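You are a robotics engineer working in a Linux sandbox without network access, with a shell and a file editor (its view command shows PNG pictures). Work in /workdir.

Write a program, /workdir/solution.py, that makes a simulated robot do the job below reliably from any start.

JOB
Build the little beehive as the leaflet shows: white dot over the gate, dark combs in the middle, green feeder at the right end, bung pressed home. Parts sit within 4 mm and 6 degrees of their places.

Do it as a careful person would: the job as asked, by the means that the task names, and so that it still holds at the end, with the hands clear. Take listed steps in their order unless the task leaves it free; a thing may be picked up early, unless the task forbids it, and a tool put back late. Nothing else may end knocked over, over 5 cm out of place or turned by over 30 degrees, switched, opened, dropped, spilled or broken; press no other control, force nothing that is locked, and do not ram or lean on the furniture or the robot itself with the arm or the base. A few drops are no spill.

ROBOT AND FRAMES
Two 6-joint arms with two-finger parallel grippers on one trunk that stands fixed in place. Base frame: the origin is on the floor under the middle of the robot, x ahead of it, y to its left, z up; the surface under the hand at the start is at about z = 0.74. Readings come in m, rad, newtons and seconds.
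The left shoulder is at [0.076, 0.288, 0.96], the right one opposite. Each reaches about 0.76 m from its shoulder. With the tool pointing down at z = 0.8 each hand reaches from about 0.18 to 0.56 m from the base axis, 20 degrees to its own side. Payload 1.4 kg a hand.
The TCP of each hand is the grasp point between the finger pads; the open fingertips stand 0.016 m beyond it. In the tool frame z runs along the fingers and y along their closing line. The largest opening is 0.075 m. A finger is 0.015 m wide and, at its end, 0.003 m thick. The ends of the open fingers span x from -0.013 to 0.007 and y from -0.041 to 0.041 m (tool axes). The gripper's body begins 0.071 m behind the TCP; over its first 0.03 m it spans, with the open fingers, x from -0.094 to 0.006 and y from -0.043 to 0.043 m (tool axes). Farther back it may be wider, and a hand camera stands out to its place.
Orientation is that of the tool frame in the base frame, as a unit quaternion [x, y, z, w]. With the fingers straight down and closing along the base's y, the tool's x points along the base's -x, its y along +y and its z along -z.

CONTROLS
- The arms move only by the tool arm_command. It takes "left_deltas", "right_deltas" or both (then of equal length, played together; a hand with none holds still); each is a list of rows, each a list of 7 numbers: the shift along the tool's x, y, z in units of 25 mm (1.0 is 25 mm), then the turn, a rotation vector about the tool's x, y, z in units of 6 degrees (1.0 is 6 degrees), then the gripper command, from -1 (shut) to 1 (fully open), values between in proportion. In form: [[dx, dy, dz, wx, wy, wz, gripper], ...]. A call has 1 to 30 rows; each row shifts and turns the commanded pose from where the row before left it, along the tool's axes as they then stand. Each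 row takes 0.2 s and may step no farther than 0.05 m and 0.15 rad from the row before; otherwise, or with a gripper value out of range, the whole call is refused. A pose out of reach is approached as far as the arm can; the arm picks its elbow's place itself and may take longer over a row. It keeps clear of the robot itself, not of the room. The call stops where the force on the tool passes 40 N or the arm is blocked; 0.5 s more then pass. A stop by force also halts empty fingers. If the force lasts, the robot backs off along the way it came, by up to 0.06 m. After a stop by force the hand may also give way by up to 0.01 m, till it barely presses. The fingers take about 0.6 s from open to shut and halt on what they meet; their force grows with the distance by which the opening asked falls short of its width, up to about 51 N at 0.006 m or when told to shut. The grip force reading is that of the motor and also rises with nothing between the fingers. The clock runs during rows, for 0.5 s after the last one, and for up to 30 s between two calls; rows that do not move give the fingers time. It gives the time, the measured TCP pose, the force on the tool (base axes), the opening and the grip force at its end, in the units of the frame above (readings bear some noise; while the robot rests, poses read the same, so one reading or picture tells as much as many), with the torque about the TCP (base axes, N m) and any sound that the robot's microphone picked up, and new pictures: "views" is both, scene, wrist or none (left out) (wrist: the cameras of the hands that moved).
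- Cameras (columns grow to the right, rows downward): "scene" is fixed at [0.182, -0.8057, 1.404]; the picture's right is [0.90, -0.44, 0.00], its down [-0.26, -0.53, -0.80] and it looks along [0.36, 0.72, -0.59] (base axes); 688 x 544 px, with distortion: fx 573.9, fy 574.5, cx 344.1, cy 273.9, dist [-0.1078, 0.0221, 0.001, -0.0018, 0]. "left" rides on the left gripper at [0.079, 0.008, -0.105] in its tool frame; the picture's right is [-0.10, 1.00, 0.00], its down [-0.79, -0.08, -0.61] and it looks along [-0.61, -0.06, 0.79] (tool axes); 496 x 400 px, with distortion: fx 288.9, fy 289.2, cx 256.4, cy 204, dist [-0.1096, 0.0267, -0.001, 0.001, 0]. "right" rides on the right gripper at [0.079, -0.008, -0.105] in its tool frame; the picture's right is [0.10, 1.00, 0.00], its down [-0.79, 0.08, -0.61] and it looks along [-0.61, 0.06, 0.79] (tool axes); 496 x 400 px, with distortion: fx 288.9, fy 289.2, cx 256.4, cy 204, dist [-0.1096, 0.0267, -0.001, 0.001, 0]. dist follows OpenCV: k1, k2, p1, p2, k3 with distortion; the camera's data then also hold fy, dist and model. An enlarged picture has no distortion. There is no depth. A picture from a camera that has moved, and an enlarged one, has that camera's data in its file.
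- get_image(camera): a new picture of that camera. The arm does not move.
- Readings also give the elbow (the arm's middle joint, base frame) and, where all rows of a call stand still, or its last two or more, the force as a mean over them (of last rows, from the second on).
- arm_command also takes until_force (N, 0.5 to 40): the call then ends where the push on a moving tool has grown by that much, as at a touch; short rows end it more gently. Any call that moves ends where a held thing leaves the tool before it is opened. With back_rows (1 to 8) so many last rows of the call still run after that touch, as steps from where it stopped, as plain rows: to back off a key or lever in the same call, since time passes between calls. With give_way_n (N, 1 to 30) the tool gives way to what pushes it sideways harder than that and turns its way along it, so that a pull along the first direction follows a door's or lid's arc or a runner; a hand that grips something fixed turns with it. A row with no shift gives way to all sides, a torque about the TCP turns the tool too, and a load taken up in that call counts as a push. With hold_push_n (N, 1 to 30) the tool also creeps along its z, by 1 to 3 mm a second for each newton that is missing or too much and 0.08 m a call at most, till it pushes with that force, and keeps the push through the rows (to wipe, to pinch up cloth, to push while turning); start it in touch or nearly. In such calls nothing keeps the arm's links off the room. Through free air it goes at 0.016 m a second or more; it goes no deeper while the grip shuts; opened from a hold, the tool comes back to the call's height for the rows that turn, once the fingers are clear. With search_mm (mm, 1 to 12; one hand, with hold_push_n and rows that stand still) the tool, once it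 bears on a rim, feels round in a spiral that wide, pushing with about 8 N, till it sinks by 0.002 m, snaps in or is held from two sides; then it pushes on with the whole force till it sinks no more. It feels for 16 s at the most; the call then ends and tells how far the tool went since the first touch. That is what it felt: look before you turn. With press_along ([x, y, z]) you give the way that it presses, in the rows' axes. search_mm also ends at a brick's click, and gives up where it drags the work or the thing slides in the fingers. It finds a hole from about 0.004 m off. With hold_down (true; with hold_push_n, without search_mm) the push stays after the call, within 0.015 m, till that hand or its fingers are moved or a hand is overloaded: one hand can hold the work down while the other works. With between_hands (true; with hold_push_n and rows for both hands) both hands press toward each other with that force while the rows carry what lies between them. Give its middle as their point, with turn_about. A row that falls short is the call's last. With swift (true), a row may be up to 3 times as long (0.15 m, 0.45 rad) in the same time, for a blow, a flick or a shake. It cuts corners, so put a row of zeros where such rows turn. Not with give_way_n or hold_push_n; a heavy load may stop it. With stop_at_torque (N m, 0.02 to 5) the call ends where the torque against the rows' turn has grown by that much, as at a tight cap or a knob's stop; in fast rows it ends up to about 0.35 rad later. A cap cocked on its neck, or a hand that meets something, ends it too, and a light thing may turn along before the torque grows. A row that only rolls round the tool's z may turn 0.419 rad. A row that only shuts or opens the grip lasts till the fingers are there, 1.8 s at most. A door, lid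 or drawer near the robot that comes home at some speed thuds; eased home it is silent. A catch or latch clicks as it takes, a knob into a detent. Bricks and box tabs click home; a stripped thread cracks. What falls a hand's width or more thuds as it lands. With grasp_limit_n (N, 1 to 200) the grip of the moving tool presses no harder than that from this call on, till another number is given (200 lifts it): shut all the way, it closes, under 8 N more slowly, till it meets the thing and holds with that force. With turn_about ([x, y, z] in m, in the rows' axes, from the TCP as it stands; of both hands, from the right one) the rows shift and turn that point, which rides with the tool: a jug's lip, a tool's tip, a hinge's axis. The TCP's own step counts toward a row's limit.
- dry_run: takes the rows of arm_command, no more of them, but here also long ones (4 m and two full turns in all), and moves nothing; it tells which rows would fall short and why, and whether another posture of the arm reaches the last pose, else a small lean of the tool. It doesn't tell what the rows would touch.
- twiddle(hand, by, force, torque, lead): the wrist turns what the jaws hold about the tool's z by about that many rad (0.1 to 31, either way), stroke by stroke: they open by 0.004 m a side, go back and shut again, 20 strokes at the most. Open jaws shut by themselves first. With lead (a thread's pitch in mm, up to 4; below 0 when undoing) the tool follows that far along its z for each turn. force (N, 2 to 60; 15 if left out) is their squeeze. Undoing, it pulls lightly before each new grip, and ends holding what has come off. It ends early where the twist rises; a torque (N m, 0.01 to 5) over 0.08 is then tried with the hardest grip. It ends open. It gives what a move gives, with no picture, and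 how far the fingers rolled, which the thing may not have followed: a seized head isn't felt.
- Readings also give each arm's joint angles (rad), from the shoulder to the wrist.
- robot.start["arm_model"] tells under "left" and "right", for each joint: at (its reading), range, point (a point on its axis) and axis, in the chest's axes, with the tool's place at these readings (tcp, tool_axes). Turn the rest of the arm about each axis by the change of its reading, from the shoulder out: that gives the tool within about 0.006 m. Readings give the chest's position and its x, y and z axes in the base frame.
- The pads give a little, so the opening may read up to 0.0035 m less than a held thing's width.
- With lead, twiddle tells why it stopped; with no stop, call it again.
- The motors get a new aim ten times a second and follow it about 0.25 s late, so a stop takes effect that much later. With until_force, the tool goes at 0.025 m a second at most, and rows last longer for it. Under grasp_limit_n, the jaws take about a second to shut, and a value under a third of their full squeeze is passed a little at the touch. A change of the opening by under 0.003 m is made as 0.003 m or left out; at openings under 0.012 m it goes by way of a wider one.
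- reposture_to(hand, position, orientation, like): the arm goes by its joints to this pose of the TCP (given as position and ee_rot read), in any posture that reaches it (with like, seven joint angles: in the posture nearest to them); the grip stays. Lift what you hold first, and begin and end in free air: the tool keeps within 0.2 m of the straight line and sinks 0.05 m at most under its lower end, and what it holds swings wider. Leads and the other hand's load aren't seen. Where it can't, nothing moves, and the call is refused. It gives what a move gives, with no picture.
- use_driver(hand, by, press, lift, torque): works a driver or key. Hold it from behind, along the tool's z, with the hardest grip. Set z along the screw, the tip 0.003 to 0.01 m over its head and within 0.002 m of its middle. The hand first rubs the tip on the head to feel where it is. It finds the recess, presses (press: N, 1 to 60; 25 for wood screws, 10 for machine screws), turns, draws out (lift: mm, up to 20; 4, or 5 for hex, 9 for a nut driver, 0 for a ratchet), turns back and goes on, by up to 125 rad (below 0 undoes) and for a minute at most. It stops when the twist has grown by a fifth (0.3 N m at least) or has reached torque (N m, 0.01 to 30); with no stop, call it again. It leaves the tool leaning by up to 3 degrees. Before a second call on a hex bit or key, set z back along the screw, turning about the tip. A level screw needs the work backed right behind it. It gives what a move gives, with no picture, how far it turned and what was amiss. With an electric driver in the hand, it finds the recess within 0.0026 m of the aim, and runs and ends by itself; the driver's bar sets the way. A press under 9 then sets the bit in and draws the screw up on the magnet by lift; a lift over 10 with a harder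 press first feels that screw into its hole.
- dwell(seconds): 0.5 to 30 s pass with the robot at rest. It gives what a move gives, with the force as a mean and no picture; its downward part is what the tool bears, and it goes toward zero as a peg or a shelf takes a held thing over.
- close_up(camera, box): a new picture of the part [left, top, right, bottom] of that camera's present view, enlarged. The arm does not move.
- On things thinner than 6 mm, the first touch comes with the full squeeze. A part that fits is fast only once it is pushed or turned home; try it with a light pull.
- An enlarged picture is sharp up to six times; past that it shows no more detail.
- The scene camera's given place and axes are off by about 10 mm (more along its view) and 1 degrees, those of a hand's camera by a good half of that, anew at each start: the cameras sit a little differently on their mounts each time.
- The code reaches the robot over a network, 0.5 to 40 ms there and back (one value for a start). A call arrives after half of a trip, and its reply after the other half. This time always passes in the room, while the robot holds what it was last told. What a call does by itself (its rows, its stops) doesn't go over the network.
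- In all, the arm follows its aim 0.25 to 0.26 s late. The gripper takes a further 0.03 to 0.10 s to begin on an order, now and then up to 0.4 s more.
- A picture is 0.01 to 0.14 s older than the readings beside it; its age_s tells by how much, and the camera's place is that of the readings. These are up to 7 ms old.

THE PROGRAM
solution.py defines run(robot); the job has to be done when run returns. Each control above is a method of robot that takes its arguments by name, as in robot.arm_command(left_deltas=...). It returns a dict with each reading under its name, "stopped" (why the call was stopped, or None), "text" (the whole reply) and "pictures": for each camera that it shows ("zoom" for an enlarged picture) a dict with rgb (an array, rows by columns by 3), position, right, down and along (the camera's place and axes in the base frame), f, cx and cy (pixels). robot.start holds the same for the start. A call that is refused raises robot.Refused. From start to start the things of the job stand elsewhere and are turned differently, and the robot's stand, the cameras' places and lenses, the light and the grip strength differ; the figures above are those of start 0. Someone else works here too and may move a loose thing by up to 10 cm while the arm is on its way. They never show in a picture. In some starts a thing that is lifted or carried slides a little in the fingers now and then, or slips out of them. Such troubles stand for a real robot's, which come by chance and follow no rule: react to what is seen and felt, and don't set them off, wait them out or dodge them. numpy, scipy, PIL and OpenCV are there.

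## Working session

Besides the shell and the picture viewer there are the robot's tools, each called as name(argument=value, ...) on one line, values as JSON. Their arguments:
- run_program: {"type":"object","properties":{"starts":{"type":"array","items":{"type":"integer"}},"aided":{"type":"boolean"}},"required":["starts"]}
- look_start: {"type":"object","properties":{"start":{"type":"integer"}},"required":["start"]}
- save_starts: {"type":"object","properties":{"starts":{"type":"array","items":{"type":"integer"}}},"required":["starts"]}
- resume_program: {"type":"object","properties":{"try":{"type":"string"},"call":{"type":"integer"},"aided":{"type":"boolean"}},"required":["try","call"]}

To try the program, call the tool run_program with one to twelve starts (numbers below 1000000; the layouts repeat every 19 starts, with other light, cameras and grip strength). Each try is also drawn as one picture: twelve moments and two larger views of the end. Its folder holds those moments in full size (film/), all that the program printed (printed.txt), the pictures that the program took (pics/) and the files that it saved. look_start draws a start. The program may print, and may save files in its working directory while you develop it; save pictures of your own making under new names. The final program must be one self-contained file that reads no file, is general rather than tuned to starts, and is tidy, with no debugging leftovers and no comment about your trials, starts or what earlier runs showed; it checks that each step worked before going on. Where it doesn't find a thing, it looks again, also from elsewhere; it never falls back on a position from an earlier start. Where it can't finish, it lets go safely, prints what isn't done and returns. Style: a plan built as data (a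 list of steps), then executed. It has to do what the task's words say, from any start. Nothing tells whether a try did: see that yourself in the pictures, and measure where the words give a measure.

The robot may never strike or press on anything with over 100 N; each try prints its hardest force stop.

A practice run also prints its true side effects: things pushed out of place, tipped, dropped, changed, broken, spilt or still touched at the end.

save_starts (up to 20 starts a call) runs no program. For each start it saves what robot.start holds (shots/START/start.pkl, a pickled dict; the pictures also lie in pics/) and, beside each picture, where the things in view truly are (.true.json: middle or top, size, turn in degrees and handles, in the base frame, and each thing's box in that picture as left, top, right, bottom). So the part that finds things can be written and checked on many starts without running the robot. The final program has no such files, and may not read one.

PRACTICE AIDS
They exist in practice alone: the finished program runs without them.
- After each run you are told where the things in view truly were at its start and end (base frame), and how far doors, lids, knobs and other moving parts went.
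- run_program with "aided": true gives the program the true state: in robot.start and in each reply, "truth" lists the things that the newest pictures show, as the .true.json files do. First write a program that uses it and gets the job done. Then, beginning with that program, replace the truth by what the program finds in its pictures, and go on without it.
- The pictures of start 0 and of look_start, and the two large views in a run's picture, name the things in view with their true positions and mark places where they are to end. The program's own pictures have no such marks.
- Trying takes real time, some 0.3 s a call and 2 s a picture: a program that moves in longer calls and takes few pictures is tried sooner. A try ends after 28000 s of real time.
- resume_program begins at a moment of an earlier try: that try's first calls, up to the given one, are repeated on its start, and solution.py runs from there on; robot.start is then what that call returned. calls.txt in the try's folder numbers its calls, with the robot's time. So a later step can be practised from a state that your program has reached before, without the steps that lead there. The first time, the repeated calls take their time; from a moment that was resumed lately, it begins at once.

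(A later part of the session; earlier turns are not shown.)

```bash
cd /workdir/dev; cat > s1_kin.py <<'EOF'
import math

import cv2
import numpy as np
from scipy.spatial.transform import Rotation

# ---------------------------------------------------------------- geometry

UP = np.array([0.0, 0.0, 1.0])


def rot(v):
    return cv2.Rodrigues(np.asarray(v, float).reshape(3, 1))[0]


def rotvec(R):
    return Rotation.from_matrix(R).as_rotvec()


def rx(a):
    return rot([a, 0, 0])


def ry(a):
    return rot([0, a, 0])


def rz(a):
    return rot([0, 0, a])


def pose(p=(0, 0, 0), R=None):
    T = np.eye(4)
    T[:3, 3] = p
    if R is not None:
        T[:3, :3] = R
    return T


def flat(x, y, z, yaw):
    return pose((x, y, z), rz(yaw))


def inv(T):
    R = T[:3, :3].T
    return pose(-R @ T[:3, 3], R)


def apply(T, P):
    return np.asarray(P, float) @ T[:3, :3].T + T[:3, 3]


def shifted(T, d):
    return pose(T[:3, 3] + np.asarray(d, float), T[:3, :3])


def yaw_of(T):
    return math.atan2(T[1, 0] - T[0, 1], T[0, 0] + T[1, 1])


def tilt_of(T):
    return math.acos(min(1.0, max(-1.0, T[2, 2])))


def wrap(a, period=2 * math.pi):
    return (a + period / 2) % period - period / 2


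def unit(v):
    v = np.asarray(v, float)
    return v / (np.linalg.norm(v, axis=-1, keepdims=True) + 1e-12)


def gap(A, B):
    """Distance and angle between two poses."""
    return np.linalg.norm(A[:3, 3] - B[:3, 3]), np.linalg.norm(rotvec(A[:3, :3].T @ B[:3, :3]))


def blend(A, B, t):
    R = A[:3, :3] @ rot(t * rotvec(A[:3, :3].T @ B[:3, :3]))
    return pose(A[:3, 3] + t * (B[:3, 3] - A[:3, 3]), R)


# ---------------------------------------------------------------- arm kinematics

SIDE = {"left": 1.0, "right": -1.0}
OTHER = {"left": "right", "right": "left"}
UPPER, FORE, BEND, WRIST, HIP = 0.264, 0.2523, 0.24, 0.0744, 0.02
TCP = np.array([0.044, 0.0, 0.1658])
LOW = np.array([-2.5, -1.53, 0.24, -1.535, -1.535, -2.059])
HIGH = np.array([2.5, 2.05, 3.05, 1.535, 1.535, 2.059])


def shoulder(hand):
    return np.array([0.06, 0.3 * SIDE[hand], 0.96])


def joints_of(hand, angles):
    """The six moving joints, with the same signs for both arms."""
    s, q = -SIDE[hand], angles
    return np.array([s * q[0], q[1], q[3], q[4], s * (q[5] - math.pi / 2), s * q[6]])


def chain(hand, q):
    """Tool pose, and a point on each joint's axis with the axis itself."""
    Z = rz(q[0])
    pitch = (q[1], q[1] + q[2] - BEND, q[1] + q[2] + q[3])
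    points = [shoulder(hand), shoulder(hand) + HIP * Z[:, 0]]
    for length, a in zip((UPPER, FORE, WRIST), pitch):
        points.append(points[-1] + length * (math.sin(a) * Z[:, 0] + math.cos(a) * UP))
    A = Z @ ry(pitch[2])
    R = A @ rx(q[4]) @ rz(q[5])
    axes = np.array([UP, Z[:, 1], Z[:, 1], Z[:, 1], A[:, 0], R[:, 2]])
    return pose(points[-1] + R @ TCP, R), np.array(points + [points[-1]]), axes


def fk(hand, q):
    return chain(hand, q)[0]


def jacobian(hand, q):
    T, points, axes = chain(hand, q)
    return np.vstack([np.cross(axes, T[:3, 3] - points).T, axes.T])


def ik(hand, T):
    """Joint angles for tool poses (..., 4, 4), and their least margin to a limit in rad."""
    R = T[..., :3, :3]
    w = T[..., :3, 3] - R @ TCP - shoulder(hand)
    q0 = np.arctan2(w[..., 1], w[..., 0])
    c, s = np.cos(q0)[..., None], np.sin(q0)[..., None]
    out, across, up = c * R[..., 0, :] + s * R[..., 1, :], c * R[..., 1, :] - s * R[..., 0, :], R[..., 2, :]
    pitch = np.arctan2(out[..., 2], up[..., 2]) % (2 * math.pi)
    q4 = -np.arcsin(np.clip(across[..., 2], -1, 1))
    q5 = np.arctan2(across[..., 0], across[..., 1])
    r = np.hypot(w[..., 0], w[..., 1]) - HIP - WRIST * np.sin(pitch)
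    z = w[..., 2] - WRIST * np.cos(pitch)
    cosine = (r * r + z * z - UPPER ** 2 - FORE ** 2) / (2 * UPPER * FORE)
    bend = np.arccos(np.clip(cosine, -1, 1))
    q1 = np.arctan2(r, z) - np.arctan2(FORE * np.sin(bend), UPPER + FORE * np.cos(bend))
    q = np.stack([q0, q1, bend + BEND, pitch - q1 - bend - BEND, q4, q5], -1)
    margin = np.minimum(q - LOW, HIGH - q)
    margin[..., 2] = 0.6 * margin[..., 2] - 2 * np.maximum(cosine - 1, 0)
    return q, margin.min(-1)


def tool_axes(heading, lean=0.0, side=0.0):
    """Fingers down and leaning towards the heading; the camera trails behind."""
    return rz(heading) @ ry(math.pi - lean) @ rx(side)
EOF
cat > xlib.py <<'EOF'
# exploration helpers
from s1_kin import *
import pickle
CAMR={'left':rot([-0.4967,-0.5470,1.6010]),'right':rot([-0.5337,-0.4835,1.4148])}
CAMP={'left':np.array([0.0797,0.0083,-0.1046]),'right':np.array([0.0795,-0.0082,-0.1047])}
def meas(r,h): return pose(r[h+'_position'],Rotation.from_quat(r[h+'_ee_rot']).as_matrix())
class X:
    def __init__(s,robot):
        s.robot=robot; s.r=robot.start; s.log=[]
        s.cmd={h:fk(h,joints_of(h,s.r[h+'_joint angles'])) for h in SIDE}
        s.grip={h:s.r[h+'_finger_gap']/0.075*2-1 for h in SIDE}
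    def q(s,h): return joints_of(h,s.r[h+'_joint angles'])
    def send(s,h,Ts,grip=None,**k):
        if grip is not None: s.grip[h]=grip
        rows=[]
        for T in Ts:
            D=inv(s.cmd[h])@T; s.cmd[h]=T
            rows.append([float(v) for v in np.r_[D[:3,3]/0.025,rotvec(D[:3,:3])/math.radians(6),np.clip(s.grip[h],-1,1)]])
        for i in range(0,len(rows),30):
            s.r=s.robot.arm_command(**{h+'_deltas':rows[i:i+30]},**k)
            if s.r['stopped']: print('STOP',s.r['stopped']); break
        s.log.append(dict(kind='move',hand=h,cmd=s.cmd[h].copy(),r={k:v for k,v in s.r.items() if k not in('pictures','text')}))
        return s.r
    def goj(s,h,T,step=0.04,**k):
        q0=ik(h,s.cmd[h])[0]; q1,m=ik(h,T)
        if m<0: print('unreachable',m,np.round(q1,2)); return None
        n=1
        while True:
            Ts=[fk(h,q0+(q1-q0)*(i+1)/n) for i in range(n)]
            g=[gap(a,b) for a,b in zip([s.cmd[h]]+Ts,Ts)]
            if max(a for a,b in g)<step and max(b for a,b in g)<step*3.3: break
            n+=1
        return s.send(h,Ts,**k)
    def gol(s,h,T,step=0.02,**k):
        d,a=gap(s.cmd[h],T); n=max(1,int(np.ceil(max(d/step,a/(step*3)))))
        A=s.cmd[h].copy()
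        return s.send(h,[blend(A,T,(i+1)/n) for i in range(n)],**k)
    def shot(s,cam,box=None,tag=''):
        r=s.robot.get_image(camera=cam) if box is None else s.robot.close_up(camera=cam,box=[int(b) for b in box])
        p=list(r['pictures'].values())[0]
        s.log.append(dict(kind='pic',cam=cam,pic=p,tag=tag,r={k:v for k,v in s.r.items() if k not in('pictures','text')},truth=r.get('truth'),cmd={h:s.cmd[h].copy() for h in SIDE}))
        return p
    def zoom(s,cam,pts,tag='',margin=1.15):
        if cam=='scene':
            p=s.robot.start['pictures']['scene']; C=pose(p['position'],np.c_[p['right'],p['down'],p['along']])
        else:
            p=s.robot.start['pictures'][cam]; C=meas(s.r,cam)@pose(CAMP[cam],CAMR[cam])
        P=apply(inv(C),pts); uv=P[:,:2]/P[:,2:]; r2=(uv**2).sum(1,keepdims=True); uv=uv*(1+p['dist'][0]*r2+p['dist'][1]*r2**2)*p['f']+[p['cx'],p['cy']]
        c=(uv.max(0)+uv.min(0))/2; e=(uv.max(0)-uv.min(0))/2*margin+6
        H,W=p['rgb'].shape[:2]
        return s.shot(cam,[max(0,c[0]-e[0]),max(0,c[1]-e[1]),min(W,c[0]+e[0]),min(H,c[1]+e[1])],tag)
    def view(s,h,target,dist,lean,heading=None,off=0.3):
        target=np.asarray(target,float)
        if heading is None: heading=math.atan2(*(target-shoulder(h))[1::-1])
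        R=tool_axes(heading,lean); d=R@CAMR[h]@unit([0,-off,1])
        return pose(target-dist*d-R@CAMP[h],R)
    def save(s): pickle.dump(s.log,open('log.pkl','wb'))
def corners(t):
    c=np.array([[i,j,k] for i in(-.5,.5) for j in(-.5,.5) for k in(-.5,.5)])*t['size']
    return apply(flat(*t['centre'],math.radians(t['yaw'])),c)
EOF
cat > ../solution.py <<'EOF'
import sys; sys.path.insert(0,'/workdir/dev')
from xlib import *
def run(robot):
    x=X(robot); tr={t['name']:t for t in robot.start['truth']}
    rad=math.radians
    for n in ['hive floor','hive box','crown board','gate block','cork bung','frame rack','hive roof']:
        if n in tr: x.zoom('scene',corners(tr[n]),n)
    plan=[('left','gate block',.2,-10,0),('left','gate block',.2,25,20),('left','hive floor',.3,-10,0),('left','hive floor',.25,15,10),('left','hive floor',.25,15,-25),
          ('left','hive box',.3,-10,0),('left','hive box',.28,15,20),('left','hive box',.28,15,-20),('left','crown board',.25,-15,0),('left','crown board',.22,15,0),
          ('right','cork bung',.2,-10,0),('right','cork bung',.18,30,0),('right','frame rack',.25,-15,0),('right','frame rack',.25,15,-30),('right','hive roof',.3,-10,0),('right','hive roof',.28,20,0)]
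    for h,n,d,lean,dh in plan:
        t=tr[n]; c=np.array(t['centre']); hd=math.atan2(*(c-shoulder(h))[1::-1])+rad(dh)
        for dl in range(0,40,5):
            T=x.view(h,c,d,rad(lean+dl),hd)
            T[2,3]=max(T[2,3],t['foot_top_z'][1]+0.06)
            if ik(h,T)[1]>0.03: break
        if x.goj(h,T) is None: continue
        x.shot(h,None,n); x.zoom(h,corners(t),n,1.2)
        print(n,lean+dl,np.round(T[:3,3],3))
    x.save()
EOF
```

```text
(no output)
```

run_program(starts=[10], aided=true)

```text
start 10: the program ran to its end; ended at 27 s after 55 calls; force stops 0; side effects: none; picture: runs/004_start10/film.png
truly, at the start (base frame, m): hive floor middle [0.558, 0.176, 0.758], turned -94.0 degrees; entrance gate middle [0.341, 0.191, 0.765], turned -104.0 degrees; hive box middle [0.605, 0.484, 0.795], turned -88.0 degrees; foundation frame middle [0.377, -0.035, 0.797], turned -96.0 degrees; foundation frame middle [0.365, -0.158, 0.797], turned -96.0 degrees; comb frame middle [0.373, -0.076, 0.797], turned -96.0 degrees; comb frame middle [0.358, -0.239, 0.797], turned -96.0 degrees; foundation frame middle [0.362, -0.198, 0.797], turned -96.0 degrees; frame feeder middle [0.369, -0.117, 0.797], turned -96.0 degrees; crown board middle [0.375, 0.568, 0.752], turned -96.0 degrees; hive roof middle [0.591, -0.151, 0.785], turned -99.0 degrees; cork bung middle [0.394, 0.049, 0.755], turned 107.0 degrees; gate block middle [0.341, 0.191, 0.748], turned -104.0 degrees; frame rack middle [0.367, -0.137, 0.789], turned -96.0 degrees
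truly, at the end (base frame, m): hive floor middle [0.558, 0.176, 0.758], turned -94.0 degrees; entrance gate middle [0.341, 0.191, 0.765], turned -104.0 degrees; hive box middle [0.605, 0.484, 0.795], turned -88.0 degrees; foundation frame middle [0.382, -0.054, 0.797], turned -99.0 degrees; foundation frame middle [0.365, -0.175, 0.797], turned -99.0 degrees; comb frame middle [0.377, -0.095, 0.797], turned -99.0 degrees; comb frame middle [0.353, -0.256, 0.797], turned -99.0 degrees; foundation frame middle [0.359, -0.215, 0.797], turned -99.0 degrees; frame feeder middle [0.371, -0.134, 0.797], turned -99.0 degrees; crown board middle [0.375, 0.568, 0.752], turned -96.0 degrees; hive roof middle [0.591, -0.151, 0.785], turned -99.0 degrees; cork bung middle [0.394, 0.049, 0.755], turned 107.0 degrees; frame rack middle [0.369, -0.155, 0.789], turned -99.0 degrees; gate block middle [0.341, 0.191, 0.748], turned -104.0 degrees
gate block -10 [0.361 0.182 0.827]
gate block 25 [0.314 0.19  0.826]
hive floor 10 [0.503 0.192 0.926]
hive floor 15 [0.516 0.179 0.88 ]
hive floor 15 [0.525 0.203 0.88 ]
hive box 20 [0.523 0.459 0.95 ]
hive box 20 [0.547 0.44  0.935]
hive box 20 [0.532 0.487 0.935]
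crown board -5 [0.376 0.569 0.881]
crown board 15 [0.356 0.551 0.85 ]
cork bung 5 [0.394 0.05  0.837]
cork bung 30 [0.38  0.037 0.83 ]
frame rack -10 [ 0.378 -0.132  0.917]
frame rack 15 [ 0.324 -0.136  0.911]
hive roof 15 [ 0.522 -0.173  0.947]
hive roof 20 [ 0.521 -0.172  0.925]
```

```bash
cd /workdir; cat > dev/sheet.py <<'EOF'
import pickle,sys,cv2,numpy as np
def sheet(ims,path,cols=3,w=520):
    h=int(w*0.8); rows=(len(ims)+cols-1)//cols
    S=np.zeros((rows*h,cols*w,3),np.uint8)
    for i,(tag,im) in enumerate(ims):
        k=min(w/im.shape[1],h/im.shape[0]); im=cv2.resize(im,None,fx=k,fy=k,interpolation=cv2.INTER_AREA if k<1 else cv2.INTER_CUBIC)[:h,:w].copy()
        cv2.putText(im,str(tag),(4,16),0,.55,(255,255,0),1)
        S[i//cols*h:i//cols*h+im.shape[0],i%cols*w:i%cols*w+im.shape[1]]=im
    cv2.imwrite(path,S[...,::-1])
if __name__=='__main__':
    L=[l for l in pickle.load(open(sys.argv[1]+'/log.pkl','rb')) if l['kind']=='pic']
    idx=eval(sys.argv[2]); 
    sheet([(f"{i} {L[i]['cam']} {L[i]['tag']}",L[i]['pic']['rgb']) for i in idx if i<len(L)],'/tmp/s.png',int(sys.argv[3]) if len(sys.argv)>3 else 3,int(sys.argv[4]) if len(sys.argv)>4 else 520)
    print(len(L))
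EOF
python3 dev/sheet.py runs/004_start10 "[0,1,2,3,4,5,6,8,10]"
```

```text
39
```

View /tmp/s.png

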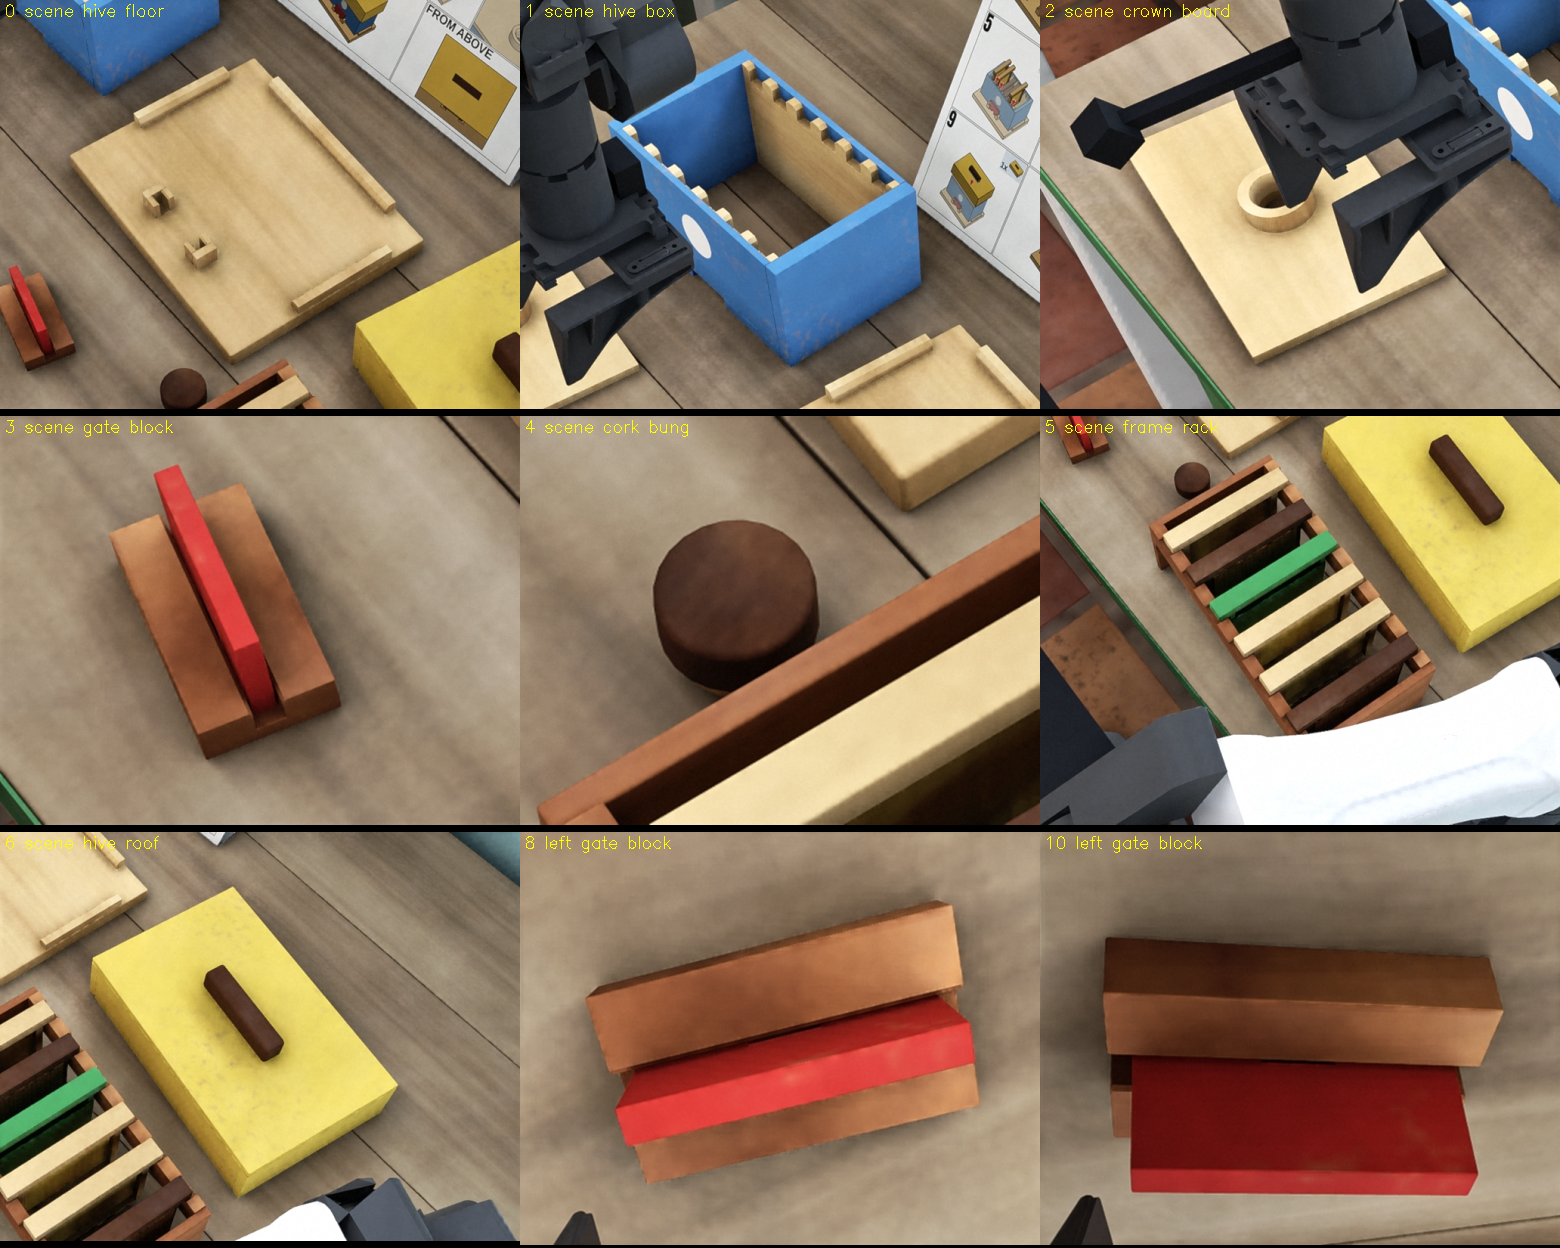

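```bash
cd /workdir; python3 dev/sheet.py runs/004_start10 "[11,12,14,18,20,24,28,30,32]"
```

```text
39
```

View /tmp/s.png

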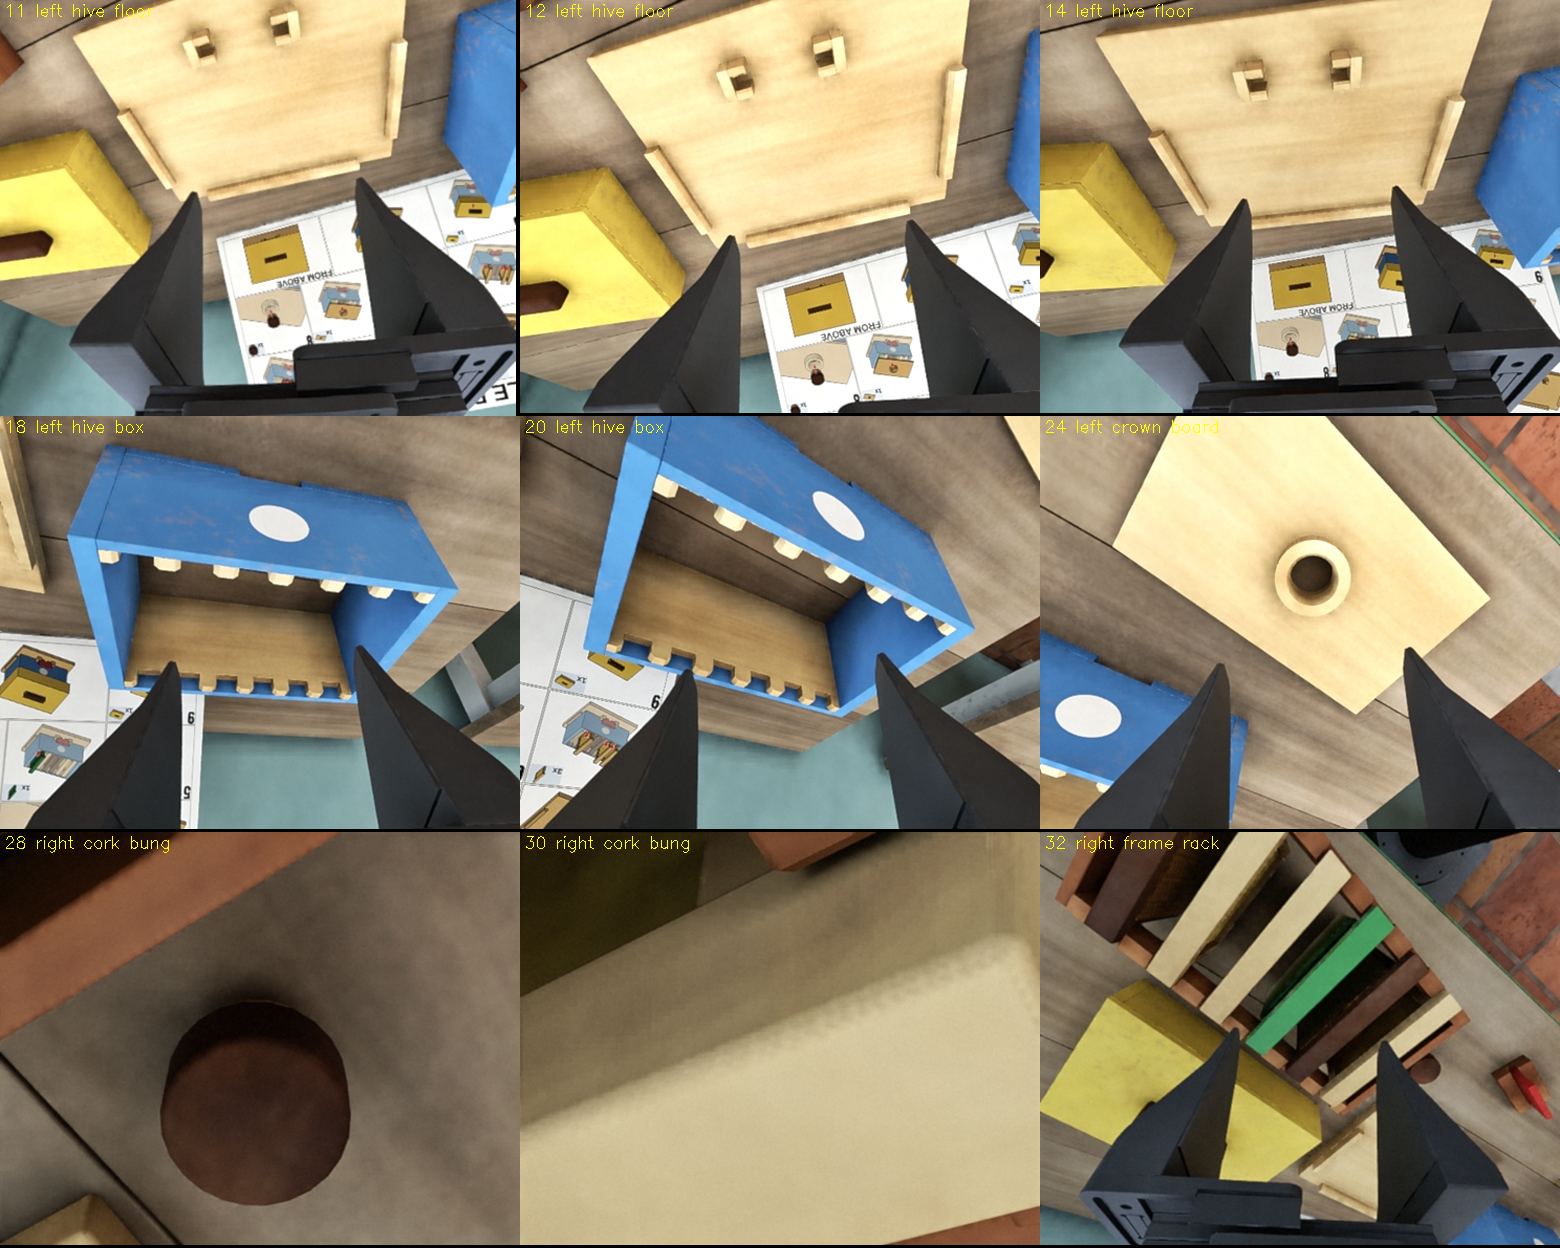

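```bash
cd /workdir/dev; cat > meas.py <<'EOF'
# manual measuring helpers
from xlib import *
import sys
def load(run): return [l for l in pickle.load(open(f'/workdir/runs/{run}/log.pkl','rb')) if l['kind']=='pic']
def grid(im,path,k=2,crop=None,step=20):
    x0,y0=0,0
    if crop: x0,y0,x1,y1=crop; im=im[y0:y1,x0:x1]
    im=cv2.resize(im,None,fx=k,fy=k,interpolation=cv2.INTER_CUBIC)
    for u in range((x0//step+1)*step,x0+int(im.shape[1]/k),step):
        X=int((u-x0+.5)*k); cv2.line(im,(X,0),(X,6),(255,255,0),1)
        if u%(step*2)==0: cv2.putText(im,str(u),(X-12,18),0,.4,(255,255,0),1)
    for v in range((y0//step+1)*step,y0+int(im.shape[0]/k),step):
        Y=int((v-y0+.5)*k); cv2.line(im,(0,Y),(6,Y),(255,255,0),1)
        if v%(step*2)==0: cv2.putText(im,str(v),(8,Y+4),0,.4,(255,255,0),1)
    cv2.imwrite(path,im[...,::-1])
EOF
python3 -c "
from meas import *
L=load('004_start10')
for i in (0,1,4,7,8,12,18): p=L[i]['pic']; print(i,p['rgb'].shape,{k:v for k,v in p.items() if k in('f','cx','cy','fy')}, [t['name'] for t in (L[i]['truth'] or [])][:3])
"
cat > ../solution.py <<'EOF'
import sys; sys.path.insert(0,'/workdir/dev')
from xlib import *
def run(robot):
    x=X(robot); tr={t['name']:t for t in robot.start['truth']}
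    rad=math.radians
    def part(n,lo,hi):
        t=tr[n]; c=np.array([[i,j,k] for i in(lo[0],hi[0]) for j in(lo[1],hi[1]) for k in(lo[2],hi[2])])/1000
        return apply(flat(*t['centre'][:2],.74,math.radians(t['yaw'])),c)
    def look(h,n,lo,hi,d,lean,dh,zmin=.9,off=.35):
        P=part(n,lo,hi); c=P.mean(0); hd=math.atan2(*(c-shoulder(h))[1::-1])+rad(dh)
        for dl in range(0,40,5):
            T=x.view(h,c,d,rad(lean+dl),hd,off)
            if ik(h,T)[1]>0.03: break
        print(n,lean+dl,np.round(T[:3,3],3))
        up=x.cmd[h].copy()
        if x.goj(h,T) is None: return
        x.shot(h,None,n); x.zoom(h,P,n,1.3)
    x.zoom('scene',part('hive floor',(-50,-80,10),(50,-40,36)),'posts')
    x.zoom('scene',part('hive floor',(60,40,10),(131,103,26)),'corner')
    x.zoom('scene',part('hive box',(40,40,90),(118,73,110)),'teeth')
    x.zoom('scene',part('frame rack',(-133,-70,0),(-40,70,106)),'rack')
    look('left','hive floor',(-50,-80,10),(50,-40,36),.2,-10,0)
    look('left','hive floor',(-50,-80,10),(50,-40,36),.2,20,-40)
    look('left','hive floor',(-50,-80,10),(50,-40,36),.2,25,15)
    look('left','hive floor',(-135,20,10),(-90,103,26),.27,25,10)
    look('left','hive box',(-118,55,90),(0,73,110),.24,35,-20)
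    look('left','hive box',(-60,-73,90),(60,-55,110),.2,-10,-20)
    look('left','crown board',(-30,-30,0),(30,30,24),.2,25,0)
    x.goj('left',pose((.3,.35,.95),tool_axes(0,.3)))
    x.goj('left',pose((.3,.15,.9),tool_axes(rad(-40),.3)))
    look('left','cork bung',(-20,-20,0),(20,20,30),.2,35,0,off=.45)
    look('left','frame rack',(-133,-70,0),(-60,70,106),.3,30,0)
    x.goj('left',pose((.3,.35,.95),tool_axes(0,.3)))
    look('right','frame rack',(40,-70,0),(133,70,106),.3,15,0)
    look('right','frame rack',(-40,50,70),(60,70,106),.25,15,-30)
    for g in (1,.3,-.4,-1):
        for h in SIDE:
            x.send(h,[x.cmd[h]]*5,grip=g); x.shot(h,None,'gap %.4f'%x.r[h+'_finger_gap'])
    x.save()
EOF
```

```text
0 (541, 688, 3) {'f': 1779.8, 'cx': 378.7, 'cy': 454.5} ['hive floor', 'entrance gate', 'hive box']
1 (541, 688, 3) {'f': 1990.8, 'cx': 629.1, 'cy': 851.9} ['hive floor', 'entrance gate', 'hive box']
4 (541, 688, 3) {'f': 6223.9, 'cx': 760.9, 'cy': 23.5} ['hive floor', 'entrance gate', 'hive box']
7 (400, 496, 3) {'f': 288.9, 'cx': 256.4, 'cy': 204.0, 'fy': 289.2} ['hive floor', 'entrance gate', 'hive box']
8 (394, 496, 3) {'f': 820.4, 'cx': 260.0, 'cy': 419.4} ['hive floor', 'entrance gate', 'hive box']
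12 (394, 496, 3) {'f': 306.5, 'cx': 276.2, 'cy': 245.5} ['hive floor', 'entrance gate', 'hive box']
18 (394, 496, 3) {'f': 319.8, 'cx': 242.3, 'cy': 256.2} ['hive floor', 'entrance gate', 'hive box']
```

run_program(starts=[10], aided=true)

```text
start 10: the program ran to its end; ended at 39 s after 56 calls; force stops 0; side effects: none; picture: runs/005_start10/film.png
truly, at the start (base frame, m): hive floor middle [0.558, 0.176, 0.758], turned -94.0 degrees; entrance gate middle [0.341, 0.191, 0.765], turned -104.0 degrees; hive box middle [0.605, 0.484, 0.795], turned -88.0 degrees; foundation frame middle [0.377, -0.035, 0.797], turned -96.0 degrees; foundation frame middle [0.365, -0.158, 0.797], turned -96.0 degrees; comb frame middle [0.373, -0.076, 0.797], turned -96.0 degrees; comb frame middle [0.358, -0.239, 0.797], turned -96.0 degrees; foundation frame middle [0.362, -0.198, 0.797], turned -96.0 degrees; frame feeder middle [0.369, -0.117, 0.797], turned -96.0 degrees; crown board middle [0.375, 0.568, 0.752], turned -96.0 degrees; hive roof middle [0.591, -0.151, 0.785], turned -99.0 degrees; cork bung middle [0.394, 0.049, 0.755], turned 107.0 degrees; gate block middle [0.341, 0.191, 0.748], turned -104.0 degrees; frame rack middle [0.367, -0.137, 0.789], turned -96.0 degrees
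truly, at the end (base frame, m): hive floor middle [0.558, 0.176, 0.758], turned -94.0 degrees; entrance gate middle [0.341, 0.191, 0.765], turned -104.0 degrees; hive box middle [0.605, 0.484, 0.795], turned -88.0 degrees; foundation frame middle [0.377, -0.035, 0.797], turned -96.0 degrees; foundation frame middle [0.365, -0.158, 0.797], turned -96.0 degrees; comb frame middle [0.373, -0.076, 0.797], turned -96.0 degrees; comb frame middle [0.358, -0.239, 0.797], turned -96.0 degrees; foundation frame middle [0.362, -0.198, 0.797], turned -96.0 degrees; frame feeder middle [0.369, -0.117, 0.797], turned -96.0 degrees; crown board middle [0.375, 0.568, 0.752], turned -96.0 degrees; hive roof middle [0.591, -0.151, 0.785], turned -99.0 degrees; cork bung middle [0.394, 0.049, 0.755], turned 107.0 degrees; frame rack middle [0.367, -0.137, 0.789], turned -96.0 degrees; gate block middle [0.341, 0.191, 0.748], turned -104.0 degrees
hive floor 0 [0.514 0.174 0.848]
hive floor 20 [0.489 0.19  0.849]
hive floor 25 [0.477 0.178 0.847]
hive floor 25 [0.559 0.274 0.893]
hive box 40 [0.591 0.542 0.937]
hive box 15 [0.535 0.479 0.927]
crown board 25 [0.361 0.553 0.836]
cork bung 35 [0.372 0.061 0.848]
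frame rack 30 [0.308 0.035 0.941]
frame rack 15 [ 0.299 -0.239  0.963]
frame rack 15 [ 0.392 -0.148  0.956]
```

```bash
cd /workdir; python3 dev/sheet.py runs/005_start10 "[0,1,2,5,7,9,11,13,15,17,19,21]" 4 460
```

```text
34
```

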